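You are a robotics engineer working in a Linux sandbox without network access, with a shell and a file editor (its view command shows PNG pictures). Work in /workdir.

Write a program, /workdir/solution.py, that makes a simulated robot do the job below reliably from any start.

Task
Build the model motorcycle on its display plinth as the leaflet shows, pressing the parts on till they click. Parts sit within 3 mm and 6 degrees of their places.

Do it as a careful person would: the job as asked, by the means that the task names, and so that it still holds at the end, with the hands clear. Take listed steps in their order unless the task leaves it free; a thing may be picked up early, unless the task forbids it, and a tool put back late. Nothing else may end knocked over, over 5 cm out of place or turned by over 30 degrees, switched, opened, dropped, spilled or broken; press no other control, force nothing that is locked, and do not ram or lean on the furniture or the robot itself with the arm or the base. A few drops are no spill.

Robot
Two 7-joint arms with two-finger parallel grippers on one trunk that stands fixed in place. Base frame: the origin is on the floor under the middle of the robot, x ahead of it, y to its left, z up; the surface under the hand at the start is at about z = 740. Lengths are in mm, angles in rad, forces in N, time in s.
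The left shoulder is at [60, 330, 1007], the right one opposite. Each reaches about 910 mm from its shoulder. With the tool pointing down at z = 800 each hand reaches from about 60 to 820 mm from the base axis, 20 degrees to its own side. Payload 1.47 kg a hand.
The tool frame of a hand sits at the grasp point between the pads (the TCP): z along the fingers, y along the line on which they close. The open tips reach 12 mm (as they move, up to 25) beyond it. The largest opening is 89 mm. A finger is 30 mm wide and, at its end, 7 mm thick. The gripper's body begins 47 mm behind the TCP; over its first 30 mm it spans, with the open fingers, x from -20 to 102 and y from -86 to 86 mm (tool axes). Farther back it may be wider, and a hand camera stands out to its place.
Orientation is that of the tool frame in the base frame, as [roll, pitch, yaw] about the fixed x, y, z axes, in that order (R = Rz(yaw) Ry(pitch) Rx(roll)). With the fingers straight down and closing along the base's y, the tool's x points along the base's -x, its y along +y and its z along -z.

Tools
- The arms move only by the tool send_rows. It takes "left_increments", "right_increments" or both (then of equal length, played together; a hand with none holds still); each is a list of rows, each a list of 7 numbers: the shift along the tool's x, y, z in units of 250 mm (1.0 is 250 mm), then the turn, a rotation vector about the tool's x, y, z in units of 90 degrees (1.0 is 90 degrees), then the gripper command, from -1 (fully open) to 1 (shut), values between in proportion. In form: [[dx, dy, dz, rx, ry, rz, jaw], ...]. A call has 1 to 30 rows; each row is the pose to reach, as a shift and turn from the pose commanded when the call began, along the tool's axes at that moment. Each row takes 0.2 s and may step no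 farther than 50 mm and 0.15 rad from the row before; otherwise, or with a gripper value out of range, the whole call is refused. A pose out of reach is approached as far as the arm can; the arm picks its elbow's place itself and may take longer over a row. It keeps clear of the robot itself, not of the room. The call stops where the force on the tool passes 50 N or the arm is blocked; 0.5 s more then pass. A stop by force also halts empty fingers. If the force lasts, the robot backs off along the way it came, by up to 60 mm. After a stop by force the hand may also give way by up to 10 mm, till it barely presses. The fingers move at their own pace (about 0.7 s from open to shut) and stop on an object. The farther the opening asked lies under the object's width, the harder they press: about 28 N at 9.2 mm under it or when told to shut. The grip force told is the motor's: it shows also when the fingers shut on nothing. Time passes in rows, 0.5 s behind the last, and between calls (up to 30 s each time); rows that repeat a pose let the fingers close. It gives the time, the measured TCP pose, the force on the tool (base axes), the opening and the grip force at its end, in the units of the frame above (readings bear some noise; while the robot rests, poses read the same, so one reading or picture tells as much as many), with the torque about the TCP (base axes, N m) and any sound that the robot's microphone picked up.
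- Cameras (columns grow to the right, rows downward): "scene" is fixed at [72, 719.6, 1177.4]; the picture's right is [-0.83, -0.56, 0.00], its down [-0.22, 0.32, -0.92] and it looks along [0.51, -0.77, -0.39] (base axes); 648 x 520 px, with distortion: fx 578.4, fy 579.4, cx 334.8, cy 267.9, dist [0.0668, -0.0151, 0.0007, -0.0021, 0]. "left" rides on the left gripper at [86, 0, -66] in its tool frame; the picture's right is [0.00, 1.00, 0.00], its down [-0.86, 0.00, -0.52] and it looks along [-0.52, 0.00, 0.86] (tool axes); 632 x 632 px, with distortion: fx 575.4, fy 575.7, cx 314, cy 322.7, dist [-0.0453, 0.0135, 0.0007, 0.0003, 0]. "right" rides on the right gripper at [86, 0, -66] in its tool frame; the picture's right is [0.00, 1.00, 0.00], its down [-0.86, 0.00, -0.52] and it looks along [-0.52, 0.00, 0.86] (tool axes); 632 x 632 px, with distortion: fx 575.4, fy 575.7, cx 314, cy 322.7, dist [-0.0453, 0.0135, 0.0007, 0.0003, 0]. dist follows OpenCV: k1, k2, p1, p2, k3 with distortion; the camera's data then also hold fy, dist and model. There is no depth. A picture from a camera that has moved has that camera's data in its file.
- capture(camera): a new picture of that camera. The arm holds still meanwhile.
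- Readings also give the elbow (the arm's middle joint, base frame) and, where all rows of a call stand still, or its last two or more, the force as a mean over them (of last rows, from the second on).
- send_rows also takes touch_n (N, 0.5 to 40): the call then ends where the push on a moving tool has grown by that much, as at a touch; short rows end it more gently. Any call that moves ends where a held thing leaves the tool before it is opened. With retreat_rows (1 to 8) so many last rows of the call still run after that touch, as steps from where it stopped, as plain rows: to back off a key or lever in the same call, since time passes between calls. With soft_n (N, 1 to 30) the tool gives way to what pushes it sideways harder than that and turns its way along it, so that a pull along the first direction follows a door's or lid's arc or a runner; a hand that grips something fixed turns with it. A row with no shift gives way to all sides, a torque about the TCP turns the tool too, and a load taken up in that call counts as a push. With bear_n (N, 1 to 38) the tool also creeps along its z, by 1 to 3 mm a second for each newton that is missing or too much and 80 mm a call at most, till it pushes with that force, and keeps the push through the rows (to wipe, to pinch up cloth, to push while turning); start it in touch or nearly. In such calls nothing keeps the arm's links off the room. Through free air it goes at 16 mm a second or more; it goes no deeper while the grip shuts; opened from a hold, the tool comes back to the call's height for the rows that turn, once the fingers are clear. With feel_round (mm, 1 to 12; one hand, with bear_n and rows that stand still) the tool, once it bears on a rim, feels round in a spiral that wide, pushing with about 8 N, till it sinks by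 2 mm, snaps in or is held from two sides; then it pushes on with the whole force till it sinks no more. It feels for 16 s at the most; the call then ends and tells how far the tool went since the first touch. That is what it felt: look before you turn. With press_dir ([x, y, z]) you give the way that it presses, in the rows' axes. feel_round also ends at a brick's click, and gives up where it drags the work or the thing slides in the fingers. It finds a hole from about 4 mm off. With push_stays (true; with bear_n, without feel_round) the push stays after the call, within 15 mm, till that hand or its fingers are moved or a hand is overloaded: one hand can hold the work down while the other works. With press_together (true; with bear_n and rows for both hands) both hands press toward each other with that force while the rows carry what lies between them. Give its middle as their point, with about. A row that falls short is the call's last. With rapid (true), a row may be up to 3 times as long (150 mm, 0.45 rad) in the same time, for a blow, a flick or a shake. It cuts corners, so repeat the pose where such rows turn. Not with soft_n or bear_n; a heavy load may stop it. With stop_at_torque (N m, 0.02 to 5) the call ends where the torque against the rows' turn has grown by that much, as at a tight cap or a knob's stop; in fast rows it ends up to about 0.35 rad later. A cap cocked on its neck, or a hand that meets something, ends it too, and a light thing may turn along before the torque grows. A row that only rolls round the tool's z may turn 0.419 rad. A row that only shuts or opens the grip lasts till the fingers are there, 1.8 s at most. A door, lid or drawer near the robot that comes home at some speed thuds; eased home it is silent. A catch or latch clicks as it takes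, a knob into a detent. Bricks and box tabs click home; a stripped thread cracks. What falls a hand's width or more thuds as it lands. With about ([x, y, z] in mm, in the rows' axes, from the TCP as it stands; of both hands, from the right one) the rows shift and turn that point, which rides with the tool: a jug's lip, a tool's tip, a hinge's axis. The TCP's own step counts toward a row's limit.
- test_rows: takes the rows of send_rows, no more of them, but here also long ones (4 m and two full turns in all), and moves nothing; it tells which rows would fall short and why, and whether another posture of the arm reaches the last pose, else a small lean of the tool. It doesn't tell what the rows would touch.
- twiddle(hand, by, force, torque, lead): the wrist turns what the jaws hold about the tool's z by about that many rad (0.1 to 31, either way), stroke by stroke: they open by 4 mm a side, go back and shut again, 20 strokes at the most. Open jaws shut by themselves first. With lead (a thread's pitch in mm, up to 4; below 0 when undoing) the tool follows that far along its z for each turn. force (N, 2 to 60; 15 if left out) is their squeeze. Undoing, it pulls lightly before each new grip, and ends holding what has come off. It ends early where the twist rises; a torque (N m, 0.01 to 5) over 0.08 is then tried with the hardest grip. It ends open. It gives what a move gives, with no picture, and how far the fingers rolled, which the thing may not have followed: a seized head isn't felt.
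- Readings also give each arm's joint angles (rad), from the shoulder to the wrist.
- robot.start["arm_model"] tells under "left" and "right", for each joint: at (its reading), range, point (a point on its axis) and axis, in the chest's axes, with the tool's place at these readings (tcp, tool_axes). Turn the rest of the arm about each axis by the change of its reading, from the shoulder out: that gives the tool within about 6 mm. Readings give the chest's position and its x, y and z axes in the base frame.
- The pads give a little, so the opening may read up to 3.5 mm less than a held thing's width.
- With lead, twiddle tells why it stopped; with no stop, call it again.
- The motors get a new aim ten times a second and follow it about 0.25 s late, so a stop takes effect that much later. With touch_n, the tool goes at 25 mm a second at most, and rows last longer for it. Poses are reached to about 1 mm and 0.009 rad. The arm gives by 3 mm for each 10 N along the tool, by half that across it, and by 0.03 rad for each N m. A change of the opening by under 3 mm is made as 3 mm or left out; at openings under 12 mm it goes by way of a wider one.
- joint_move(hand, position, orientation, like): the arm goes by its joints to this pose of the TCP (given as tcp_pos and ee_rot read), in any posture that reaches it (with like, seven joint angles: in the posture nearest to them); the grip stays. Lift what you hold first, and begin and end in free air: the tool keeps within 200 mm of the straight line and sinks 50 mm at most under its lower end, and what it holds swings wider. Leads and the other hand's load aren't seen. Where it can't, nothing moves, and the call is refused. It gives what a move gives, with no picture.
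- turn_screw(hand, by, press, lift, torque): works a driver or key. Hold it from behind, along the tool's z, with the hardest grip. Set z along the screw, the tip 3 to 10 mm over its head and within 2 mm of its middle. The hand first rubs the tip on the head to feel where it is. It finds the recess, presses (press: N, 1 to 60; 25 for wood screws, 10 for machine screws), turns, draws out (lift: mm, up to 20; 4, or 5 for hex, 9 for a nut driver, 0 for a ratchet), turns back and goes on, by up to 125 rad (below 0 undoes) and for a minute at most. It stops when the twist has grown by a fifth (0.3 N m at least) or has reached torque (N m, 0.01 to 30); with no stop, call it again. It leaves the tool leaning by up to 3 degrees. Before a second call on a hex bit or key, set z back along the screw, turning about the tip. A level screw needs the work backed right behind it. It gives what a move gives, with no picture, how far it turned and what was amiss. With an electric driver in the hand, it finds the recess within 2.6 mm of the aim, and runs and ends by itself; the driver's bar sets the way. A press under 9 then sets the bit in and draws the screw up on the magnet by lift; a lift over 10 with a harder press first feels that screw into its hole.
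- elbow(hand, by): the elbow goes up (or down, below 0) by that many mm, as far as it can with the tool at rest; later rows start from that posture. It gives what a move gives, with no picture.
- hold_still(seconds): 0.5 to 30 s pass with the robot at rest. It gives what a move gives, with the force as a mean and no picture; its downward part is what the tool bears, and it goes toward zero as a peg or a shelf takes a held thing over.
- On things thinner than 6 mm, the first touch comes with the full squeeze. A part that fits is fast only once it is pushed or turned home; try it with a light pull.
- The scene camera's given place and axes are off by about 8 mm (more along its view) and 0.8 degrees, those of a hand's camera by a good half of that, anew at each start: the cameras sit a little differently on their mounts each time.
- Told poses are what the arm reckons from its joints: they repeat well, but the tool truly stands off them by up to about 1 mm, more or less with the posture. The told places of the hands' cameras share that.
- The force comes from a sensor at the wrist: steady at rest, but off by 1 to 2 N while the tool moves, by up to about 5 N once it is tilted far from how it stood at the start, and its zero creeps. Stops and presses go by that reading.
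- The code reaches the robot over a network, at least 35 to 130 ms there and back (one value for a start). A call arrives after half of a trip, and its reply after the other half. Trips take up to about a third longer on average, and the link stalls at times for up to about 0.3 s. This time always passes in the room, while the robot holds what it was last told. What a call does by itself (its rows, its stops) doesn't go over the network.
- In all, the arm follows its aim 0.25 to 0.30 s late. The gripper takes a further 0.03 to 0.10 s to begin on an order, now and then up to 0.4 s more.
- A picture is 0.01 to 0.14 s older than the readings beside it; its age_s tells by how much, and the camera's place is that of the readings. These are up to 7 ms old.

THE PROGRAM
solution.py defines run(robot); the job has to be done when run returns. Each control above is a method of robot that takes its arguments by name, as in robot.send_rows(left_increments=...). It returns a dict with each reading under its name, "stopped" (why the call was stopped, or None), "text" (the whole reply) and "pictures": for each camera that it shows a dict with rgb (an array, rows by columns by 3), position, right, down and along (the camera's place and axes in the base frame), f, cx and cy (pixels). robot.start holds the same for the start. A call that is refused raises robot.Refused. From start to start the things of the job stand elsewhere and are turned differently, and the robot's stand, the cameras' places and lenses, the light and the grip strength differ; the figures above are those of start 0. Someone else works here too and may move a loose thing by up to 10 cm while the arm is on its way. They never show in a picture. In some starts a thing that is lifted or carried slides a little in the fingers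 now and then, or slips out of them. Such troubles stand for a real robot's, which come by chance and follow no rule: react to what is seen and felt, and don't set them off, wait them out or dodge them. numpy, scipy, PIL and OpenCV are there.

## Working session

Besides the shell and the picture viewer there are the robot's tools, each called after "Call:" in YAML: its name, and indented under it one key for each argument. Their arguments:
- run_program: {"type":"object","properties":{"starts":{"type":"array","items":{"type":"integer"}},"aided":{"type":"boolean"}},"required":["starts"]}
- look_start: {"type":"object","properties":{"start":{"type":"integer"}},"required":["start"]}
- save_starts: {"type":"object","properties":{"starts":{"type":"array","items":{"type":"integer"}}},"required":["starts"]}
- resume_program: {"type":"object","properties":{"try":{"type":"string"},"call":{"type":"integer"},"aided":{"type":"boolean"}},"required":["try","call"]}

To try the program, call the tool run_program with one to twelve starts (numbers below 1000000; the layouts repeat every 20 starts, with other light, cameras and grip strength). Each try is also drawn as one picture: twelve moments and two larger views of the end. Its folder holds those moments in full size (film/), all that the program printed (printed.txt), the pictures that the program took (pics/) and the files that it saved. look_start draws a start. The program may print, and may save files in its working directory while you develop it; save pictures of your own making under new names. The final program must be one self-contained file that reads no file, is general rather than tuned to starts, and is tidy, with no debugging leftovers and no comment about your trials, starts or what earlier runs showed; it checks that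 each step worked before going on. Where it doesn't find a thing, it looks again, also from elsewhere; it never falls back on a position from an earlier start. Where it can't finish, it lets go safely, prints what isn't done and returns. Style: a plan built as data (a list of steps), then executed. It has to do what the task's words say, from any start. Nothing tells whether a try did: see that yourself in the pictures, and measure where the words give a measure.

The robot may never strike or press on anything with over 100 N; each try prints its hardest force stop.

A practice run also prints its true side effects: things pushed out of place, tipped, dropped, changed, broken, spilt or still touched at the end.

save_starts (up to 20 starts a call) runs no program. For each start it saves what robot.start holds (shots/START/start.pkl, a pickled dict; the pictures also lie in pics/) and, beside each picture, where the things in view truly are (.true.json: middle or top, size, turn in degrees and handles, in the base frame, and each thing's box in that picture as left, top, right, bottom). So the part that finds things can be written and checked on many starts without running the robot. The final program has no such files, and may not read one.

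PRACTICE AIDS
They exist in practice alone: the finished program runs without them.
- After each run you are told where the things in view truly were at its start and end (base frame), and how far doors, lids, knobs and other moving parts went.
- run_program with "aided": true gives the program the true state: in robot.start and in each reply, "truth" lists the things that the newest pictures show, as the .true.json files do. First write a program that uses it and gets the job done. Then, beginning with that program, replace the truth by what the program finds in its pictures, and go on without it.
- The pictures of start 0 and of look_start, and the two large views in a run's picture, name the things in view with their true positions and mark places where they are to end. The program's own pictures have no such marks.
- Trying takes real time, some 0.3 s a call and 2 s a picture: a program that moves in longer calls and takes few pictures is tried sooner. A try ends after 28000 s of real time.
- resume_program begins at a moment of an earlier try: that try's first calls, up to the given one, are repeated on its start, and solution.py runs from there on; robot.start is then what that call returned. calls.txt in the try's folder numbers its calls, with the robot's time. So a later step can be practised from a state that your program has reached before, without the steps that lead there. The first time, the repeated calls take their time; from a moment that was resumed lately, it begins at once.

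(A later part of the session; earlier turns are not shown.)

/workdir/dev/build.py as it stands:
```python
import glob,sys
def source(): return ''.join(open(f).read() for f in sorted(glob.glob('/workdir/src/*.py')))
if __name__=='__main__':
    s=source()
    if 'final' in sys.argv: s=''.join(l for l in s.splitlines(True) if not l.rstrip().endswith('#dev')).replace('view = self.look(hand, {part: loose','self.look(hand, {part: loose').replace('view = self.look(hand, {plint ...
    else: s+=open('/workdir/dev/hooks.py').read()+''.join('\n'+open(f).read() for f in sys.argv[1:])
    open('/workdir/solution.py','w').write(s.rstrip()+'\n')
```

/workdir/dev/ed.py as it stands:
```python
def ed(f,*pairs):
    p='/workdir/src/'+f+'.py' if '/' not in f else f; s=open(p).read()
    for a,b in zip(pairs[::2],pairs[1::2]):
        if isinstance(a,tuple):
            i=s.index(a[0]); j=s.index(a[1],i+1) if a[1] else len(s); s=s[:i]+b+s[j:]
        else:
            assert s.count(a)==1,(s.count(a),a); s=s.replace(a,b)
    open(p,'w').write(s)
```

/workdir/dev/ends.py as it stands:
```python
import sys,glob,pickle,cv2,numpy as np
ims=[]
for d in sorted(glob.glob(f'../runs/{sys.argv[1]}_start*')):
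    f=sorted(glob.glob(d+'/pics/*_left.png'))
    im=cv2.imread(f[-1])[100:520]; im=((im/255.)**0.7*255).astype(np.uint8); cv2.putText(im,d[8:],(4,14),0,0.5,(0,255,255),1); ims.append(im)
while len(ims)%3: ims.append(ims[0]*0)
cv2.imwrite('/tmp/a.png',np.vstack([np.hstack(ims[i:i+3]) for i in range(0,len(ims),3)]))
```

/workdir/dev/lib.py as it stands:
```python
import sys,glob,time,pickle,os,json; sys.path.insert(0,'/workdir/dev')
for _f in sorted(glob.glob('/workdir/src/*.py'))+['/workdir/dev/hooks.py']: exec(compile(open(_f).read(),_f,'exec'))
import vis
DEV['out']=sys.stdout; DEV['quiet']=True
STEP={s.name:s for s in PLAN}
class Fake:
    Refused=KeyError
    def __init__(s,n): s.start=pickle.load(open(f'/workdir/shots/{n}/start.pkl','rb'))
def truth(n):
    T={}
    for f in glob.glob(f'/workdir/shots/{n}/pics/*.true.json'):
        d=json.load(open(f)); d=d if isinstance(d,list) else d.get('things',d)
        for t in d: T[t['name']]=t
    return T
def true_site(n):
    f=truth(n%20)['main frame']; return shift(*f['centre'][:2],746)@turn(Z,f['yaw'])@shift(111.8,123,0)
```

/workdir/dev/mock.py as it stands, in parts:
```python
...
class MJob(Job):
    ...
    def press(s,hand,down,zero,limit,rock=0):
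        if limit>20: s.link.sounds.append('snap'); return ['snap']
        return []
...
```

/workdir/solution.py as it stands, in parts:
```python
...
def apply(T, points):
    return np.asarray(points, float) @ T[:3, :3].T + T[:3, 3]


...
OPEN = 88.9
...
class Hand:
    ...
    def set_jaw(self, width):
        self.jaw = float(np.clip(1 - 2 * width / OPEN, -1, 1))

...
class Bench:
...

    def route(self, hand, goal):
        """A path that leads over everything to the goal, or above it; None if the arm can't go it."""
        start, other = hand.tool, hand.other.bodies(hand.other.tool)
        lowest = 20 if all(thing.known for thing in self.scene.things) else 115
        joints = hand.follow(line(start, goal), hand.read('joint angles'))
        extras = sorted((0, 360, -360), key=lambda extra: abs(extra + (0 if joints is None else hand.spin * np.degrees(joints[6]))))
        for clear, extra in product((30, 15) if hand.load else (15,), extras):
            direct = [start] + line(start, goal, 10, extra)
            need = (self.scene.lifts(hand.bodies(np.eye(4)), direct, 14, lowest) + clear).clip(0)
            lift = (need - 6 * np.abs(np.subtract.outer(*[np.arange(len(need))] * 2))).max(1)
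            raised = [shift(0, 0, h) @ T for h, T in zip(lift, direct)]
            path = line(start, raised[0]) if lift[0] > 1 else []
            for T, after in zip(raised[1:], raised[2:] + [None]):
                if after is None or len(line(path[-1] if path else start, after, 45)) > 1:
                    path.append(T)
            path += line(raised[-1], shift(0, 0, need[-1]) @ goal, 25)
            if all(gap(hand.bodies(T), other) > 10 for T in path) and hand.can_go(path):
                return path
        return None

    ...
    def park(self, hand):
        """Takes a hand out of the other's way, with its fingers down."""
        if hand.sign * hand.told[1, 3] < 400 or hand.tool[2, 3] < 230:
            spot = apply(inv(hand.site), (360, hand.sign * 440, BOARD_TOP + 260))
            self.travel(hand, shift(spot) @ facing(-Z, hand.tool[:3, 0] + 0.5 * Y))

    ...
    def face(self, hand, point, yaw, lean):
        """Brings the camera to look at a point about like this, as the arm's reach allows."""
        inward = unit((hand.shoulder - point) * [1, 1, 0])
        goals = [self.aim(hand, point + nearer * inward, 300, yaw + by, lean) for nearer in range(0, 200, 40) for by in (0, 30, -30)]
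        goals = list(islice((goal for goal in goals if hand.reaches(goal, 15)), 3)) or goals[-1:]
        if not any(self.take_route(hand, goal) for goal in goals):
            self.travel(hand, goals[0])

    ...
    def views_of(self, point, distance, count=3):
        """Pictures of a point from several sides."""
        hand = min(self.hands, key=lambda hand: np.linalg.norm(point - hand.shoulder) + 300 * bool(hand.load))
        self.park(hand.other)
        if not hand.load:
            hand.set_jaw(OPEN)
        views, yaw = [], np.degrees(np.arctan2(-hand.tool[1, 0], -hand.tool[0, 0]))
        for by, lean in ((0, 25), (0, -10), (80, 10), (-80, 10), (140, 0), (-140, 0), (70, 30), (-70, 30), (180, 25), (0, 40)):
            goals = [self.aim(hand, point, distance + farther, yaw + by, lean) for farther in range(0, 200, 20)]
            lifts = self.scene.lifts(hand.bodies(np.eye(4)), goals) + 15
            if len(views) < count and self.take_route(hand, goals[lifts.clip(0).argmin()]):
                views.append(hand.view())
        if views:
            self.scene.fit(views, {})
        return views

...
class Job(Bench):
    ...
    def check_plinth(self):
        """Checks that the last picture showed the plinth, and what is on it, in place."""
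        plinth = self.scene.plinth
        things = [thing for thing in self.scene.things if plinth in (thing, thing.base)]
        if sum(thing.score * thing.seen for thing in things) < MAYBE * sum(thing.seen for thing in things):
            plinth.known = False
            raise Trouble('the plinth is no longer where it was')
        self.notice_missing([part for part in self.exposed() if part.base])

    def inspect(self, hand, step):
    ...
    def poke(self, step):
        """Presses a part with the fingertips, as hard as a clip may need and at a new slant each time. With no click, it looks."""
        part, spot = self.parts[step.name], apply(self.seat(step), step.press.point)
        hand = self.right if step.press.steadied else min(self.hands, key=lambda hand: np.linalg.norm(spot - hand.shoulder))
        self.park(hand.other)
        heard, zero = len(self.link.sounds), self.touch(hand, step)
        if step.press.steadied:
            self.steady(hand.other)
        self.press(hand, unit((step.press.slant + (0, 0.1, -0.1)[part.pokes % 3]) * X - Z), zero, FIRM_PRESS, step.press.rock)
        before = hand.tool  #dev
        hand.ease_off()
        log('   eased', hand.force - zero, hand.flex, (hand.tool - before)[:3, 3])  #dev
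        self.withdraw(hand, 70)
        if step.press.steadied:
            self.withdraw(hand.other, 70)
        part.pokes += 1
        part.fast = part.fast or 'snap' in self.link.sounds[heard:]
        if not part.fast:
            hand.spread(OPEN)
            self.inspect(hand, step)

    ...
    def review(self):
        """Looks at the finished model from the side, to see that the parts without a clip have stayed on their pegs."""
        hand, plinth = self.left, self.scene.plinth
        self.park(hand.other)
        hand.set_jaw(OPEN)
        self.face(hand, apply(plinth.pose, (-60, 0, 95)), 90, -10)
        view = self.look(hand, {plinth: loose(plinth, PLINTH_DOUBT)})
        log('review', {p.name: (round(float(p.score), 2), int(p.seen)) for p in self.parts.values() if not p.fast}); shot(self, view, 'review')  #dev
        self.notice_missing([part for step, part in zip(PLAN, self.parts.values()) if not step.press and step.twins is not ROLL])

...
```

```bash
cd /workdir/dev; cat > /tmp/e1.py <<'EOF'
from ed import ed
ed('h_job', """        hand, plinth = self.left, self.scene.plinth
        self.park(hand.other)
        hand.set_jaw(OPEN)
        self.face(hand, apply(plinth.pose, (-60, 0, 95)), 90, -10)
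""", """        plinth = self.scene.plinth
        spot = apply(plinth.pose, (-60, 0, 95))
        hand = self.nearer_hand(spot)
        self.park(hand.other)
        hand.set_jaw(OPEN)
        self.face(hand, spot, 90, -10)
""",
"hand = self.right if step.press.steadied else min(self.hands, key=lambda hand: np.linalg.norm(spot - hand.shoulder))",
"hand = self.right if step.press.steadied else self.nearer_hand(spot)")
ed('g_job', "        hand = min(self.hands, key=lambda hand: np.linalg.norm(point - hand.shoulder) + 300 * bool(hand.load))\n", "        hand = self.nearer_hand(point)\n",
"    def route(self, hand, goal):", '''    def nearer_hand(self, point):
        """The hand that gets to a point more easily; an empty one is preferred."""
        return min(self.hands, key=lambda hand: np.linalg.norm(point - hand.shoulder) + 300 * bool(hand.load))

    def route(self, hand, goal):''')
EOF
PYTHONPATH=. python /tmp/e1.py; timeout 550 python mock.py 2 3 8 | tail -8; python build.py final; cp -r ../src /tmp/src_048; cd ..; python -c "import solution"; rm -rf __pycache__; sed -n '/    def press(self/,$p' solution.py | sed -n '1,75p'; tail -48 solution.py
```

```text
layout 2 [ 583.98 -140.08  -93.  ]
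  time 385 cpu 22
layout 3 [ 598.02 -178.02  -92.  ]
    left pannier laid left cost 48.0
  time 394 cpu 23
layout 8 [595.28  51.35 -85.  ]
  time 395 cpu 22
    def press(self, hand, down, zero, limit, rock=0):
        """Brings the push along down to the limit in steps, without pushing sideways. It ends early at the sound of a clip.

        At each step it sways along the model by rock (mm for each newton), which rights a narrow part that leans on its pegs."""
        heard, start = len(self.link.sounds), hand.tool[:3, 3]
        outward = unit(np.cross(down, np.cross(start - hand.shoulder, down)))
        for _ in range(14):
            force = hand.force - zero
            push, sunk = -force @ down, (hand.tool[:3, 3] - start) @ down
            if push > limit - 2 or len(self.link.sounds) > heard or sunk > (6 if limit > LIGHT_PRESS else 16):
                break
            move = min(limit - push, 8 if push < 15 else 6) * (0.55 * down - 0.11 * outward) + 0.2 * (force + push * down)
            sway = (1, 1, -1, -1, 0) if rock and push > 8 else (0, 0)
            hand.push([shift(move * (1 if k else 0.6) + side * rock * push * X) @ hand.tool for k, side in enumerate(sway)])

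    def over_seat(self, hand, step, height, aside=(0, 0)):
        return self.seat(step) @ shift(*aside, height) @ inv(hand.load.pose)

    def align(self, hand, step):
        """Brings the held part down past the others, to just over its pegs."""
        plinth, clear = self.scene.plinth, step.depth + (10 if step.depth < 10 else 4)
        self.travel(hand, self.over_seat(hand, step, 35, step.aside))
        for k in range(5):
            self.look_at_load(hand, {plinth: loose(plinth, PLINTH_DOUBT)})
            self.check_plinth()
            goal = self.over_seat(hand, step, clear, step.aside)
            if k and near(hand.tool, goal, 2.5, 2.5):
                break
            if not self.mounts(hand, step, self.hold_of(hand), 0):
                raise Trouble(f'the {step.name} has slid too far in the fingers')
            off = to_twist(inv(goal @ hand.load.pose) @ hand.load.place)
            if np.linalg.norm(off[:2]) > 12 or np.linalg.norm(off[3:]) > 0.07:
                self.travel(hand, self.over_seat(hand, step, 35, step.aside))
            if hand.go(goal, 12):
                raise Trouble(f'the {step.name} met something on its way down')
        above = self.over_seat(hand, step, clear)
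        hand.send(line(hand.tool, above, 6) + line(above, self.over_seat(hand, step, step.depth + 2), 8))

    def insert(self, hand, step):
        """Lowers the part onto its pegs and presses it as far as the grip allows."""
        part, down = hand.load, -self.seat(step)[:3, 2]
        zero, heard = hand.force, len(self.link.sounds)

        def offset():
            return (inv(self.seat(step)) @ part.place)[:3, 3]

        hand.send(line(hand.tool, self.over_seat(hand, step, 0), 4) + [shift(3 * down) @ self.over_seat(hand, step, 0)], touch_n=4)
        if offset()[2] > 1.5 or not step.press:
            self.press(hand, down, zero, LIGHT_PRESS)
        for limit in (LIGHT_PRESS + 3, LIGHT_PRESS + 6):
            if 2.8 < offset()[2] < min(step.depth - 1, 12):
                self.press(hand, down, zero, limit)
        if part.misses and offset()[2] > 3:
            hand.ease_off()
            hand.send([hand.tool] * 3, bear_n=10, feel_round=2.5, press_dir=(down @ hand.tool[:3, :3]).tolist())
        if (np.abs(offset()[:2]).max() > 3.2 or offset()[2] > (3.8 if part.misses > 1 else 3)) and len(self.link.sounds) == heard:
            hand.ease_off()
            lifted = shift(down * (offset()[2] - 26)) @ hand.tool
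            hand.send(line(hand.tool, lifted, 8) + line(lifted, self.over_seat(hand, step, 28, step.aside), 8))
            part.misses += 1
            raise Trouble(f'the {step.name} missed its pegs')
        if step.press and not step.press.steadied and len(self.link.sounds) == heard:
            self.press(hand, down, zero, float(hand.read('finger_force')))
        hand.ease_off()
        self.release(hand, step.grips[0].opening - step.grips[0].width)
        part.pose, part.base, part.pokes = step.seat, self.scene.plinth, 0
        part.fast = bool(step.press) and 'snap' in self.link.sounds[heard:]

    def check_plinth(self):
        """Checks that the last picture showed the plinth, and what is on it, in place."""
        plinth = self.scene.plinth
        things = [thing for thing in self.scene.things if plinth in (thing, thing.base)]
        if sum(thing.score * thing.seen for thing in things) < MAYBE * sum(thing.seen for thing in things):
            plinth.known = False
            raise Trouble('the plinth is no longer where it was')
            hand.setbacks += 1
            if gap(hand.bodies(hand.tool), self.scene.obstacles() + self.scene.floors + hand.other.bodies(hand.other.tool)) < 10:
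                with suppress(Trouble):
                    self.withdraw(hand)

    def build(self):
        setbacks = Counter()
        while self.to_do():
            heard = len(self.link.sounds)
            try:
                self.find_missing()
                for step in self.to_do()[:1]:
                    self.carry_out(step)
                if not self.to_do():
                    self.review()
            except Trouble as trouble:
                print(f'Setback: {trouble}.')
                self.recover()
                setbacks.update(step.name for step in self.to_do()[:1])
                if max(setbacks.values(), default=0) > 9:
                    raise Stuck(trouble) from trouble
            if 'pop' in self.link.sounds[heard:] or not self.to_do():
                self.mend_clips()

    def finish(self):
        """Lets go of everything and takes the hands away."""
        for hand in sorted(self.hands, key=lambda hand: bool(hand.load)):
            with suppress(Trouble):
                if hand.load:
                    self.put_down(hand)
                self.park(hand)

    def shortfalls(self):
        return ([f'the {step.name} is not on' if not part.base else f'the {step.name} was not heard to click'
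                 for step, part in zip(PLAN, self.parts.values()) if not part.base or step.press and not part.fast]
                + ['a clip sprang open and was not heard to take again'] * self.open_clips())


def run(robot):
    job, reasons = Job(robot), []
    try:
        job.survey()
        job.build()
    except (Trouble, Stuck) as trouble:
        reasons.append(str(trouble))
    job.finish()
    reasons += job.shortfalls()
    print('Not done: ' + '; '.join(reasons) if reasons else 'The motorcycle is built.')
```

Call:
run_program:
  starts: [200,201,202,203,204,205,206,207,208,209,210,211]

```text
start 200: the program ran to its end; ended at 771 s after 603 calls; force stops 0; side effects: none; picture: runs/048_start200/film.png
truly, at the start (base frame, mm): wide wheel middle [680.0, 328.0, 799.0], turned -84.0 degrees; narrow wheel middle [751.0, -308.0, 799.0], turned -84.0 degrees; finned cylinder middle [502.0, -491.0, 753.0], turned -172.0 degrees; finned cylinder middle [505.0, -199.0, 765.0], turned -84.0 degrees; pillion pad middle [476.0, 265.0, 752.0], turned -84.0 degrees; leather pannier middle [402.0, 353.0, 764.0], turned -84.0 degrees; leather pannier middle [413.0, 258.0, 764.0], turned -84.0 degrees; main frame middle [521.0, 101.0, 796.0], turned -84.0 degrees; engine block middle [548.0, -104.0, 771.0], turned -84.0 degrees; twin exhaust middle [440.0, 72.0, 778.0], turned -84.0 degrees; frame backbone middle [609.0, -341.0, 785.0], turned -84.0 degrees; rear fender middle [565.0, 320.0, 776.0], turned -84.0 degrees; painted tank middle [461.0, -102.0, 760.0], turned -84.0 degrees; rider saddle middle [465.0, 364.0, 752.0], turned -84.0 degrees; front fork middle [682.0, -346.0, 807.0], turned -84.0 degrees; round headlamp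 middle [502.0, -285.0, 771.0], turned -84.0 degrees
truly, at the end (base frame, mm): wide wheel middle [641.0, 137.0, 815.0], turned -84.0 degrees; narrow wheel middle [671.0, -132.0, 815.0], turned -84.0 degrees; finned cylinder middle [655.0, 15.0, 843.0], turned 15.0 degrees; finned cylinder middle [660.0, -30.0, 843.0], turned -87.0 degrees; pillion pad middle [641.0, 129.0, 883.0], turned -84.0 degrees; leather pannier middle [600.0, 137.0, 844.0], turned -83.0 degrees; leather pannier middle [680.0, 146.0, 844.0], turned -84.0 degrees; main frame middle [650.0, 32.0, 832.0], turned -83.0 degrees; engine block middle [656.0, 10.0, 812.0], turned -83.0 degrees; twin exhaust middle [622.0, 41.0, 818.0], turned -83.0 degrees; frame backbone middle [657.0, -8.0, 886.0], turned -84.0 degrees; rear fender middle [641.0, 136.0, 853.0], turned -83.0 degrees; painted tank middle [659.0, -19.0, 898.0], turned -84.0 degrees; rider saddle middle [649.0, 68.0, 871.0], turned -83.0 degrees; front fork middle [670.0, -122.0, 865.0], turned -84.0 degrees; round headlamp middle [669.0, -110.0, 903.0], turned -83.0 degrees
The motorcycle is built.

start 201: the program ran to its end; ended at 646 s after 538 calls; force stops 0; side effects: none; picture: runs/048_start201/film.png
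truly, at the start (base frame, mm): wide wheel middle [598.0, 208.0, 799.0], turned -86.0 degrees; narrow wheel middle [643.0, -430.0, 799.0], turned -86.0 degrees; finned cylinder middle [464.0, -307.0, 765.0], turned -86.0 degrees; finned cylinder middle [402.0, -311.0, 765.0], turned -86.0 degrees; pillion pad middle [392.0, 154.0, 752.0], turned -86.0 degrees; leather pannier middle [322.0, 244.0, 764.0], turned -86.0 degrees; leather pannier middle [329.0, 150.0, 764.0], turned -86.0 degrees; main frame middle [430.0, -12.0, 796.0], turned -86.0 degrees; engine block middle [449.0, -218.0, 771.0], turned -86.0 degrees; twin exhaust middle [348.0, -38.0, 778.0], turned -86.0 degrees; frame backbone middle [499.0, -458.0, 785.0], turned -86.0 degrees; rear fender middle [483.0, 205.0, 776.0], turned -86.0 degrees; painted tank middle [362.0, -213.0, 760.0], turned -86.0 degrees; rider saddle middle [385.0, 253.0, 752.0], turned -86.0 degrees; front fork middle [572.0, -465.0, 807.0], turned -86.0 degrees; round headlamp middle [395.0, -397.0, 771.0], turned -86.0 degrees
truly, at the end (base frame, mm): wide wheel middle [553.0, 19.0, 815.0], turned -86.0 degrees; narrow wheel middle [572.0, -251.0, 815.0], turned -86.0 degrees; pillion pad middle [554.0, 11.0, 883.0], turned -86.0 degrees; leather pannier middle [513.0, 21.0, 844.0], turned -86.0 degrees; leather pannier middle [592.0, 27.0, 844.0], turned -86.0 degrees; main frame middle [557.0, -87.0, 832.0], turned -86.0 degrees; engine block middle [563.0, -108.0, 812.0], turned -86.0 degrees; twin exhaust middle [530.0, -76.0, 818.0], turned -86.0 degrees; rear fender middle [553.0, 18.0, 853.0], turned -86.0 degrees; rider saddle middle [558.0, -50.0, 871.0], turned -86.0 degrees; front fork middle [571.0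, -241.0, 865.0], turned -86.0 degrees; long project board middle [486.0, -120.0, 799.0], turned -86.0 degrees
The motorcycle is built.

start 202: the program ran to its end; ended at 841 s after 654 calls; force stops 0; side effects: none; picture: runs/048_start202/film.png
truly, at the start (base frame, mm): wide wheel middle [662.0, 174.0, 799.0], turned -93.0 degrees; narrow wheel middle [623.0, -465.0, 799.0], turned -93.0 degrees; finned cylinder middle [462.0, -319.0, 765.0], turned -93.0 degrees; finned cylinder middle [400.0, -316.0, 765.0], turned -93.0 degrees; pillion pad middle [450.0, 147.0, 752.0], turned -93.0 degrees; leather pannier middle [393.0, 246.0, 764.0], turned -93.0 degrees; leather pannier middle [387.0, 151.0, 764.0], turned -93.0 degrees; main frame middle [467.0, -22.0, 796.0], turned -93.0 degrees; engine block middle [458.0, -229.0, 771.0], turned -93.0 degrees; twin exhaust middle [382.0, -38.0, 778.0], turned -93.0 degrees; frame backbone middle [477.0, -474.0, 785.0], turned -93.0 degrees; rear fender middle [547.0, 185.0, 776.0], turned -93.0 degrees; painted tank middle [373.0, -213.0, 760.0], turned -93.0 degrees; rider saddle middle [456.0, 246.0, 752.0], turned -93.0 degrees; front fork middle [529.0, -484.0, 767.0], turned 26.0 degrees; round headlamp middle [382.0, -400.0, 771.0], turned -93.0 degrees
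truly, at the end (base frame, mm): wide wheel middle [591.0, -6.0, 815.0], turned -94.0 degrees; narrow wheel middle [573.0, -278.0, 815.0], turned -94.0 degrees; finned cylinder middle [583.0, -129.0, 843.0], turned -94.0 degrees; finned cylinder middle [580.0, -174.0, 843.0], turned -97.0 degrees; pillion pad middle [591.0, -15.0, 883.0], turned -94.0 degrees; leather pannier middle [551.0, 1.0, 844.0], turned -93.0 degrees; leather pannier middle [631.0, -4.0, 844.0], turned -94.0 degrees; main frame middle [581.0, -111.0, 832.0], turned -94.0 degrees; engine block middle [584.0, -133.0, 812.0], turned -94.0 degrees; twin exhaust middle [556.0, -97.0, 818.0], turned -94.0 degrees; frame backbone middle [582.0, -152.0, 886.0], turned -94.0 degrees; rear fender middle [591.0, -7.0, 853.0], turned -94.0 degrees; painted tank middle [581.0, -163.0, 898.0], turned -94.0 degrees; rider saddle middle [587.0, -75.0, 871.0], turned -93.0 degrees; front fork middle [574.0, -266.0, 865.0], turned -94.0 degrees; round headlamp middle [575.0, -254.0, 903.0], turned -93.0 degrees
Setback: the engine is not where it seemed to be.
Setback: the narrow wheel missed its pegs.
The motorcycle is built.

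start 203: the program ran to its end; ended at 665 s after 537 calls; force stops 0; side effects: none; picture: runs/048_start203/film.png
truly, at the start (base frame, mm): wide wheel middle [671.0, 138.0, 799.0], turned -92.0 degrees; narrow wheel middle [643.0, -501.0, 799.0], turned -92.0 degrees; finned cylinder middle [479.0, -359.0, 765.0], turned -92.0 degrees; finned cylinder middle [417.0, -356.0, 765.0], turned -92.0 degrees; pillion pad middle [460.0, 107.0, 752.0], turned -92.0 degrees; leather pannier middle [401.0, 205.0, 764.0], turned -92.0 degrees; leather pannier middle [397.0, 110.0, 764.0], turned -92.0 degrees; main frame middle [479.0, -62.0, 796.0], turned -92.0 degrees; engine block middle [474.0, -269.0, 771.0], turned -92.0 degrees; twin exhaust middle [395.0, -78.0, 778.0], turned -92.0 degrees; frame backbone middle [498.0, -513.0, 785.0], turned -92.0 degrees; rear fender middle [556.0, 147.0, 776.0], turned -92.0 degrees; painted tank middle [389.0, -254.0, 760.0], turned -92.0 degrees; rider saddle middle [464.0, 206.0, 752.0], turned -92.0 degrees; front fork middle [569.0, -528.0, 807.0], turned -92.0 degrees; round headlamp middle [401.0, -440.0, 771.0], turned -92.0 degrees
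truly, at the end (base frame, mm): wide wheel middle [604.0, -44.0, 815.0], turned -93.0 degrees; narrow wheel middle [593.0, -314.0, 815.0], turned -92.0 degrees; finned cylinder middle [599.0, -167.0, 843.0], turned -93.0 degrees; finned cylinder middle [598.0, -212.0, 843.0], turned -95.0 degrees; pillion pad middle [604.0, -53.0, 883.0], turned -93.0 degrees; leather pannier middle [564.0, -38.0, 844.0], turned -92.0 degrees; leather pannier middle [644.0, -41.0, 844.0], turned -92.0 degrees; main frame middle [597.0, -149.0, 832.0], turned -92.0 degrees; engine block middle [600.0, -171.0, 812.0], turned -92.0 degrees; twin exhaust middle [571.0, -136.0, 818.0], turned -92.0 degrees; frame backbone middle [598.0, -190.0, 886.0], turned -92.0 degrees; rear fender middle [604.0, -45.0, 853.0], turned -92.0 degrees; painted tank middle [598.0, -201.0, 898.0], turned -92.0 degrees; rider saddle middle [601.0, -113.0, 871.0], turned -92.0 degrees; front fork middle [594.0, -304.0, 865.0], turned -92.0 degrees; round headlamp middle [595.0, -292.0, 903.0], turned -93.0 degrees
The motorcycle is built.

start 204: the program ran to its end; ended at 616 s after 513 calls; force stops 0; side effects: none; picture: runs/048_start204/film.png
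truly, at the start (base frame, mm): wide wheel middle [623.0, 313.0, 799.0], turned -84.0 degrees; narrow wheel middle [684.0, -324.0, 799.0], turned -84.0 degrees; finned cylinder middle [502.0, -206.0, 765.0], turned -84.0 degrees; finned cylinder middle [440.0, -212.0, 765.0], turned -84.0 degrees; pillion pad middle [417.0, 253.0, 752.0], turned -84.0 degrees; leather pannier middle [346.0, 342.0, 764.0], turned -84.0 degrees; leather pannier middle [355.0, 247.0, 764.0], turned -84.0 degrees; main frame middle [460.0, 88.0, 796.0], turned -84.0 degrees; engine block middle [484.0, -117.0, 771.0], turned -84.0 degrees; twin exhaust middle [379.0, 60.0, 778.0], turned -84.0 degrees; frame backbone middle [542.0, -355.0, 785.0], turned -84.0 degrees; rear fender middle [508.0, 306.0, 776.0], turned -84.0 degrees; painted tank middle [398.0, -114.0, 760.0], turned -84.0 degrees; rider saddle middle [408.0, 352.0, 752.0], turned -84.0 degrees; front fork middle [614.0, -361.0, 807.0], turned -84.0 degrees; round headlamp middle [435.0, -297.0, 771.0], turned -84.0 degrees
truly, at the end (base frame, mm): wide wheel middle [583.0, 123.0, 815.0], turned -85.0 degrees; narrow wheel middle [609.0, -149.0, 815.0], turned -85.0 degrees; finned cylinder middle [594.0, 0.0, 843.0], turned -84.0 degrees; finned cylinder middle [599.0, -45.0, 843.0], turned -88.0 degrees; pillion pad middle [582.0, 114.0, 883.0], turned -84.0 degrees; leather pannier middle [542.0, 123.0, 844.0], turned -84.0 degrees; leather pannier middle [621.0, 131.0, 844.0], turned -84.0 degrees; main frame middle [590.0, 17.0, 832.0], turned -84.0 degrees; engine block middle [596.0, -4.0, 812.0], turned -85.0 degrees; twin exhaust middle [562.0, 27.0, 818.0], turned -84.0 degrees; frame backbone middle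 [597.0, -23.0, 886.0], turned -84.0 degrees; rear fender middle [582.0, 121.0, 853.0], turned -84.0 degrees; painted tank middle [598.0, -34.0, 898.0], turned -85.0 degrees; rider saddle middle [589.0, 53.0, 871.0], turned -85.0 degrees; front fork middle [608.0, -137.0, 865.0], turned -85.0 degrees; round headlamp middle [607.0, -125.0, 903.0], turned -84.0 degrees
The motorcycle is built.

start 205: the program ran to its end; ended at 650 s after 547 calls; force stops 0; side effects: none; picture: runs/048_start205/film.png
truly, at the start (base frame, mm): wide wheel middle [632.0, 357.0, 799.0], turned -89.0 degrees; narrow wheel middle [642.0, -283.0, 799.0], turned -89.0 degrees; finned cylinder middle [470.0, -151.0, 765.0], turned -89.0 degrees; finned cylinder middle [408.0, -152.0, 765.0], turned -89.0 degrees; pillion pad middle [423.0, 314.0, 752.0], turned -89.0 degrees; leather pannier middle [359.0, 408.0, 764.0], turned -89.0 degrees; leather pannier middle [360.0, 313.0, 764.0], turned -89.0 degrees; main frame middle [453.0, 146.0, 796.0], turned -89.0 degrees; engine block middle [460.0, -61.0, 771.0], turned -89.0 degrees; twin exhaust middle [369.0, 124.0, 778.0], turned -89.0 degrees; frame backbone middle [497.0, -303.0, 785.0], turned -89.0 degrees; rear fender middle [517.0, 359.0, 776.0], turned -89.0 degrees; painted tank middle [374.0, -51.0, 760.0], turned -89.0 degrees; rider saddle middle [421.0, 413.0, 752.0], turned -89.0 degrees; front fork middle [570.0, -314.0, 807.0], turned -89.0 degrees; round headlamp middle [396.0, -237.0, 771.0], turned -89.0 degrees
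truly, at the end (base frame, mm): wide wheel middle [578.0, 171.0, 815.0], turned -89.0 degrees; narrow wheel middle [582.0, -101.0, 815.0], turned -89.0 degrees; finned cylinder middle [579.0, 47.0, 843.0], turned -89.0 degrees; finned cylinder middle [580.0, 2.0, 843.0], turned -86.0 degrees; pillion pad middle [578.0, 162.0, 883.0], turned -89.0 degrees; leather pannier middle [538.0, 174.0, 844.0], turned -89.0 degrees; leather pannier middle [617.0, 175.0, 844.0], turned -89.0 degrees; main frame middle [576.0, 64.0, 832.0], turned -89.0 degrees; engine block middle [580.0, 43.0, 812.0], turned -89.0 degrees; twin exhaust middle [549.0, 77.0, 818.0], turned -89.0 degrees; frame backbone middle [580.0, 24.0, 886.0], turned -89.0 degrees; rear fender middle [578.0, 169.0, 853.0], turned -89.0 degrees; painted tank middle [580.0, 13.0, 898.0], turned -90.0 degrees; rider saddle middle [578.0, 101.0, 871.0], turned -88.0 degrees; front fork middle [581.0, -90.0, 865.0], turned -89.0 degrees; round headlamp middle [581.0, -78.0, 903.0], turned -89.0 degrees
The motorcycle is built.

start 206: the program ran to its end; ended at 683 s after 563 calls; force stops 0; side effects: none; picture: runs/048_start206/film.png
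truly, at the start (base frame, mm): wide wheel middle [639.0, 373.0, 799.0], turned -12.0 degrees; narrow wheel middle [632.0, -414.0, 799.0], turned 86.0 degrees; finned cylinder middle [455.0, -208.0, 765.0], turned -89.0 degrees; finned cylinder middle [393.0, -209.0, 765.0], turned -89.0 degrees; pillion pad middle [407.0, 256.0, 752.0], turned -89.0 degrees; leather pannier middle [342.0, 350.0, 764.0], turned -89.0 degrees; leather pannier middle [344.0, 255.0, 764.0], turned -89.0 degrees; main frame middle [437.0, 89.0, 796.0], turned -89.0 degrees; engine block middle [444.0, -118.0, 771.0], turned -89.0 degrees; twin exhaust middle [354.0, 67.0, 778.0], turned -89.0 degrees; frame backbone middle [483.0, -360.0, 785.0], turned -89.0 degrees; rear fender middle [501.0, 302.0, 776.0], turned -89.0 degrees; painted tank middle [358.0, -109.0, 760.0], turned -89.0 degrees; rider saddle middle [405.0, 355.0, 752.0], turned -89.0 degrees; front fork middle [555.0, -371.0, 807.0], turned -89.0 degrees; round headlamp middle [381.0, -294.0, 771.0], turned -89.0 degrees
truly, at the end (base frame, mm): wide wheel middle [561.0, 113.0, 815.0], turned -89.0 degrees; narrow wheel middle [565.0, -158.0, 815.0], turned 91.0 degrees; finned cylinder middle [563.0, -10.0, 843.0], turned -89.0 degrees; finned cylinder middle [564.0, -55.0, 843.0], turned -86.0 degrees; pillion pad middle [561.0, 105.0, 883.0], turned -89.0 degrees; leather pannier middle [521.0, 117.0, 844.0], turned -89.0 degrees; leather pannier middle [601.0, 118.0, 844.0], turned -88.0 degrees; main frame middle [560.0, 7.0, 832.0], turned -89.0 degrees; engine block middle [564.0, -14.0, 812.0], turned -89.0 degrees; twin exhaust middle [533.0, 20.0, 818.0], turned -89.0 degrees; frame backbone middle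 [564.0, -33.0, 886.0], turned -89.0 degrees; rear fender middle [561.0, 112.0, 853.0], turned -89.0 degrees; painted tank middle [564.0, -44.0, 898.0], turned -89.0 degrees; rider saddle middle [562.0, 44.0, 871.0], turned -89.0 degrees; front fork middle [566.0, -147.0, 865.0], turned -89.0 degrees; round headlamp middle [565.0, -135.0, 903.0], turned -89.0 degrees
The motorcycle is built.

start 207: the program ran to its end; ended at 738 s after 594 calls; force stops 0; side effects: none; picture: runs/048_start207/film.png
truly, at the start (base frame, mm): wide wheel middle [596.0, 321.0, 799.0], turned -86.0 degrees; narrow wheel middle [642.0, -318.0, 799.0], turned -86.0 degrees; finned cylinder middle [463.0, -195.0, 765.0], turned -86.0 degrees; finned cylinder middle [401.0, -200.0, 765.0], turned -86.0 degrees; pillion pad middle [389.0, 266.0, 752.0], turned -86.0 degrees; leather pannier middle [320.0, 356.0, 764.0], turned -86.0 degrees; leather pannier middle [327.0, 261.0, 764.0], turned -86.0 degrees; main frame middle [428.0, 100.0, 796.0], turned -86.0 degrees; engine block middle [447.0, -106.0, 771.0], turned -86.0 degrees; twin exhaust middle [347.0, 74.0, 778.0], turned -86.0 degrees; frame backbone middle [499.0, -346.0, 785.0], turned -86.0 degrees; rear fender middle [481.0, 317.0, 776.0], turned -86.0 degrees; painted tank middle [361.0, -101.0, 760.0], turned -86.0 degrees; rider saddle middle [382.0, 364.0, 752.0], turned -86.0 degrees; front fork middle [596.0, -381.0, 774.0], turned -69.0 degrees; round headlamp middle [394.0, -285.0, 771.0], turned -86.0 degrees
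truly, at the end (base frame, mm): wide wheel middle [551.0, 130.0, 815.0], turned 94.0 degrees; narrow wheel middle [571.0, -140.0, 815.0], turned -86.0 degrees; finned cylinder middle [560.0, 8.0, 843.0], turned -86.0 degrees; finned cylinder middle [563.0, -37.0, 843.0], turned -89.0 degrees; pillion pad middle [552.0, 123.0, 883.0], turned -86.0 degrees; leather pannier middle [511.0, 133.0, 844.0], turned -85.0 degrees; leather pannier middle [591.0, 138.0, 844.0], turned -86.0 degrees; main frame middle [556.0, 25.0, 832.0], turned -86.0 degrees; engine block middle [562.0, 4.0, 812.0], turned -86.0 degrees; twin exhaust middle [529.0, 36.0, 818.0], turned -85.0 degrees; frame backbone middle [562.0, -15.0, 886.0], turned -86.0 degrees; rear fender middle [552.0, 129.0, 853.0], turned -86.0 degrees; painted tank middle [563.0, -26.0, 898.0], turned -86.0 degrees; rider saddle middle [557.0, 61.0, 871.0], turned -86.0 degrees; front fork middle [570.0, -129.0, 865.0], turned -86.0 degrees; round headlamp middle [569.0, -117.0, 903.0], turned -86.0 degrees
Setback: the wide wheel has slid too far in the fingers.
The motorcycle is built.

start 208: the program ran to its end; ended at 702 s after 574 calls; force stops 0; side effects: none; picture: runs/048_start208/film.png
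truly, at the start (base frame, mm): wide wheel middle [626.0, 376.0, 799.0], turned -85.0 degrees; narrow wheel middle [685.0, -261.0, 799.0], turned -85.0 degrees; finned cylinder middle [504.0, -142.0, 765.0], turned -85.0 degrees; finned cylinder middle [442.0, -148.0, 765.0], turned -85.0 degrees; pillion pad middle [420.0, 317.0, 752.0], turned -85.0 degrees; leather pannier middle [349.0, 406.0, 764.0], turned -85.0 degrees; leather pannier middle [358.0, 311.0, 764.0], turned -85.0 degrees; main frame middle [463.0, 152.0, 796.0], turned -85.0 degrees; engine block middle [486.0, -53.0, 771.0], turned -85.0 degrees; twin exhaust middle [382.0, 124.0, 778.0], turned -85.0 degrees; frame backbone middle [569.0, -351.0, 753.0], turned 92.0 degrees; rear fender middle [511.0, 370.0, 776.0], turned -85.0 degrees; painted tank middle [400.0, -51.0, 760.0], turned -85.0 degrees; rider saddle middle [411.0, 416.0, 752.0], turned -85.0 degrees; front fork middle [616.0, -298.0, 807.0], turned -85.0 degrees; round headlamp middle [437.0, -234.0, 771.0], turned -85.0 degrees
truly, at the end (base frame, mm): wide wheel middle [586.0, 186.0, 815.0], turned -85.0 degrees; narrow wheel middle [611.0, -84.0, 815.0], turned -85.0 degrees; finned cylinder middle [598.0, 63.0, 843.0], turned -85.0 degrees; finned cylinder middle [602.0, 19.0, 843.0], turned -88.0 degrees; pillion pad middle [587.0, 178.0, 883.0], turned -84.0 degrees; leather pannier middle [546.0, 187.0, 844.0], turned -85.0 degrees; leather pannier middle [626.0, 194.0, 844.0], turned -85.0 degrees; main frame middle [593.0, 80.0, 832.0], turned -85.0 degrees; engine block middle [599.0, 59.0, 812.0], turned -84.0 degrees; twin exhaust middle [565.0, 90.0, 818.0], turned -84.0 degrees; frame backbone middle [600.0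, 40.0, 886.0], turned -85.0 degrees; rear fender middle [586.0, 184.0, 853.0], turned -85.0 degrees; painted tank middle [601.0, 29.0, 898.0], turned -85.0 degrees; rider saddle middle [593.0, 117.0, 871.0], turned -85.0 degrees; front fork middle [611.0, -74.0, 865.0], turned -85.0 degrees; pullback handlebar middle [606.0, -20.0, 941.0], turned -85.0 degrees
The motorcycle is built.

start 209: the program ran to its end; ended at 680 s after 556 calls; force stops 0; side effects: none; picture: runs/048_start209/film.png
truly, at the start (base frame, mm): wide wheel middle [572.0, 215.0, 799.0], turned -90.0 degrees; narrow wheel middle [571.0, -425.0, 799.0], turned -90.0 degrees; finned cylinder middle [401.0, -290.0, 765.0], turned -90.0 degrees; finned cylinder middle [339.0, -290.0, 765.0], turned -90.0 degrees; pillion pad middle [362.0, 175.0, 752.0], turned -90.0 degrees; leather pannier middle [299.0, 270.0, 764.0], turned -90.0 degrees; leather pannier middle [299.0, 175.0, 764.0], turned -90.0 degrees; main frame middle [388.0, 7.0, 796.0], turned -90.0 degrees; engine block middle [392.0, -200.0, 771.0], turned -90.0 degrees; twin exhaust middle [305.0, -13.0, 778.0], turned -90.0 degrees; frame backbone middle [426.0, -443.0, 785.0], turned -90.0 degrees; rear fender middle [457.0, 219.0, 776.0], turned -90.0 degrees; painted tank middle [306.0, -189.0, 760.0], turned -90.0 degrees; rider saddle middle [362.0, 274.0, 752.0], turned -90.0 degrees; front fork middle [498.0, -455.0, 807.0], turned -90.0 degrees; round headlamp middle [326.0, -374.0, 771.0], turned -90.0 degrees
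truly, at the end (base frame, mm): wide wheel middle [514.0, 31.0, 815.0], turned -90.0 degrees; narrow wheel middle [513.0, -241.0, 815.0], turned -90.0 degrees; finned cylinder middle [514.0, -93.0, 843.0], turned -90.0 degrees; finned cylinder middle [514.0, -138.0, 843.0], turned -93.0 degrees; pillion pad middle [514.0, 22.0, 883.0], turned -90.0 degrees; leather pannier middle [474.0, 35.0, 844.0], turned -91.0 degrees; leather pannier middle [555.0, 34.0, 844.0], turned -90.0 degrees; main frame middle [511.0, -76.0, 832.0], turned -90.0 degrees; engine block middle [515.0, -97.0, 812.0], turned -90.0 degrees; twin exhaust middle [485.0, -63.0, 818.0], turned -90.0 degrees; frame backbone middle [514.0, -116.0, 886.0], turned -90.0 degrees; rear fender middle [515.0, 29.0, 853.0], turned -91.0 degrees; painted tank middle [514.0, -127.0, 898.0], turned -91.0 degrees; rider saddle middle [514.0, -39.0, 871.0], turned -90.0 degrees; front fork middle [513.0, -231.0, 865.0], turned -90.0 degrees; round headlamp middle [513.0, -218.0, 903.0], turned -91.0 degrees
Setback: the handlebar missed its pegs.
The motorcycle is built.

start 210: the program ran to its end; ended at 710 s after 572 calls; force stops 0; side effects: none; picture: runs/048_start210/film.png
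truly, at the start (base frame, mm): wide wheel middle [638.0, 204.0, 799.0], turned -89.0 degrees; narrow wheel middle [653.0, -436.0, 799.0], turned -89.0 degrees; finned cylinder middle [480.0, -305.0, 765.0], turned -89.0 degrees; finned cylinder middle [418.0, -306.0, 765.0], turned -89.0 degrees; pillion pad middle [429.0, 159.0, 752.0], turned -89.0 degrees; leather pannier middle [364.0, 253.0, 764.0], turned -89.0 degrees; leather pannier middle [366.0, 158.0, 764.0], turned -89.0 degrees; main frame middle [460.0, -9.0, 796.0], turned -89.0 degrees; engine block middle [469.0, -215.0, 771.0], turned -89.0 degrees; twin exhaust middle [377.0, -31.0, 778.0], turned -89.0 degrees; frame backbone middle [508.0, -457.0, 785.0], turned -89.0 degrees; rear fender middle [523.0, 205.0, 776.0], turned -89.0 degrees; painted tank middle [382.0, -206.0, 760.0], turned -89.0 degrees; rider saddle middle [426.0, 258.0, 752.0], turned -89.0 degrees; front fork middle [580.0, -468.0, 807.0], turned -89.0 degrees; round headlamp middle [407.0, -391.0, 771.0], turned -89.0 degrees
truly, at the end (base frame, mm): wide wheel middle [583.0, 18.0, 815.0], turned -89.0 degrees; narrow wheel middle [589.0, -253.0, 815.0], turned -89.0 degrees; finned cylinder middle [586.0, -106.0, 843.0], turned -89.0 degrees; finned cylinder middle [587.0, -150.0, 843.0], turned -92.0 degrees; pillion pad middle [584.0, 9.0, 883.0], turned -89.0 degrees; leather pannier middle [543.0, 21.0, 844.0], turned -89.0 degrees; leather pannier middle [623.0, 23.0, 844.0], turned -89.0 degrees; main frame middle [583.0, -88.0, 832.0], turned -89.0 degrees; engine block middle [587.0, -110.0, 812.0], turned -89.0 degrees; twin exhaust middle [556.0, -76.0, 818.0], turned -89.0 degrees; frame backbone middle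 [587.0, -129.0, 886.0], turned -89.0 degrees; rear fender middle [583.0, 16.0, 853.0], turned -89.0 degrees; painted tank middle [587.0, -140.0, 898.0], turned -89.0 degrees; rider saddle middle [585.0, -52.0, 871.0], turned -89.0 degrees; front fork middle [589.0, -243.0, 865.0], turned -89.0 degrees; round headlamp middle [589.0, -231.0, 903.0], turned -89.0 degrees
Setback: the fingers missed the saddle.
Setback: the saddle is not where it seemed to be.
Setback: the right pannier slipped out of the fingers.
The motorcycle is built.

start 211: the program ran to its end; ended at 844 s after 648 calls; force stops 0; side effects: none; picture: runs/048_start211/film.png
truly, at the start (base frame, mm): wide wheel middle [537.0, 342.0, 799.0], turned -89.0 degrees; narrow wheel middle [547.0, -298.0, 799.0], turned -89.0 degrees; finned cylinder middle [375.0, -166.0, 765.0], turned -89.0 degrees; finned cylinder middle [313.0, -167.0, 765.0], turned -89.0 degrees; pillion pad middle [327.0, 299.0, 752.0], turned -89.0 degrees; leather pannier middle [263.0, 392.0, 764.0], turned -89.0 degrees; leather pannier middle [264.0, 297.0, 764.0], turned -89.0 degrees; main frame middle [357.0, 131.0, 796.0], turned -89.0 degrees; engine block middle [365.0, -76.0, 771.0], turned -89.0 degrees; twin exhaust middle [274.0, 109.0, 778.0], turned -89.0 degrees; frame backbone middle [403.0, -318.0, 785.0], turned -89.0 degrees; rear fender middle [422.0, 344.0, 776.0], turned -89.0 degrees; painted tank middle [278.0, -66.0, 760.0], turned -89.0 degrees; rider saddle middle [326.0, 398.0, 752.0], turned -89.0 degrees; front fork middle [475.0, -329.0, 807.0], turned -89.0 degrees; round headlamp middle [301.0, -252.0, 771.0], turned -89.0 degrees
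truly, at the end (base frame, mm): wide wheel middle [484.0, 155.0, 815.0], turned -89.0 degrees; narrow wheel middle [488.0, -116.0, 815.0], turned -89.0 degrees; finned cylinder middle [486.0, 32.0, 843.0], turned -89.0 degrees; finned cylinder middle [486.0, -13.0, 843.0], turned -86.0 degrees; pillion pad middle [485.0, 146.0, 883.0], turned 90.0 degrees; leather pannier middle [444.0, 160.0, 844.0], turned -90.0 degrees; leather pannier middle [525.0, 160.0, 844.0], turned -90.0 degrees; main frame middle [482.0, 49.0, 832.0], turned -90.0 degrees; engine block middle [487.0, 28.0, 812.0], turned -89.0 degrees; twin exhaust middle [456.0, 62.0, 818.0], turned -89.0 degrees; frame backbone middle [486.0, 9.0, 886.0], turned -89.0 degrees; rear fender middle [485.0, 154.0, 853.0], turned -90.0 degrees; painted tank middle [486.0, -2.0, 898.0], turned -89.0 degrees; rider saddle middle [485.0, 86.0, 871.0], turned -89.0 degrees; front fork middle [487.0, -106.0, 865.0], turned -89.0 degrees; round headlamp middle [487.0, -93.0, 903.0], turned -89.0 degrees
Setback: the plinth is no longer where it was.
Setback: the pillion pad slipped out of the fingers.
The motorcycle is built.
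```

View /workdir/runs/048_start201/film.png

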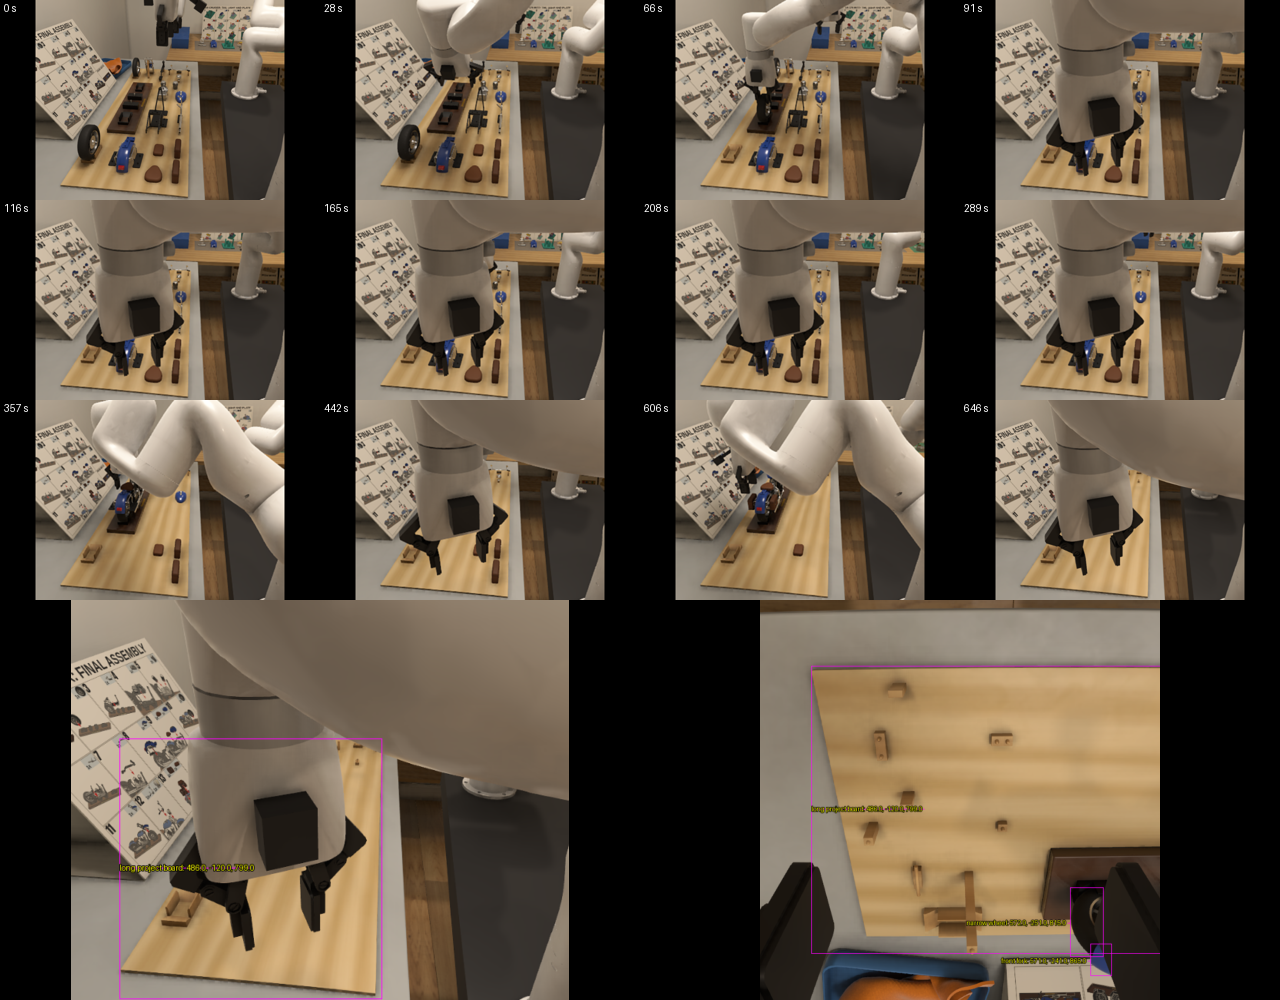

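```bash
cd /workdir/dev; ls ../runs/048_start201 ../runs/048_start201/film; sed -i "s#f=sorted(glob.glob(d+'/pics/\*_left.png'))#f=sorted(glob.glob(d+'/pics/*_left.png')+glob.glob(d+'/pics/*_right.png'))#" ends.py; ls ../runs/048_start201/pics | tail -12; tail -12 ../runs/048_start201/calls.txt; ls ../runs/048_start201/pics/*.png | wc -l
```

```text
../runs/048_start201:
calls.txt
film
film.png
pics
printed.txt
solution.py

../runs/048_start201/film:
00_0s.png
01_28s.png
02_66s.png
03_91s.png
04_116s.png
05_165s.png
06_208s.png
07_289s.png
08_357s.png
09_442s.png
10_606s.png
11_646s.png
559_left.json
559_left.png
564_left.json
564_left.png
567_left.json
567_left.png
569_left.json
569_left.png
577_left.json
577_left.png
585_right.json
585_right.png
527 626.9 s send_rows
528 628.3 s send_rows
529 628.3 s capture
530 628.8 s test_rows
531 632.0 s send_rows
532 632.1 s test_rows
533 636.5 s send_rows
534 640.9 s send_rows
535 642.1 s send_rows
536 642.1 s capture
537 642.8 s test_rows
538 645.6 s send_rows
99
```

```bash
cd /workdir/dev; python ends.py 048
```

```text
(no output)
```

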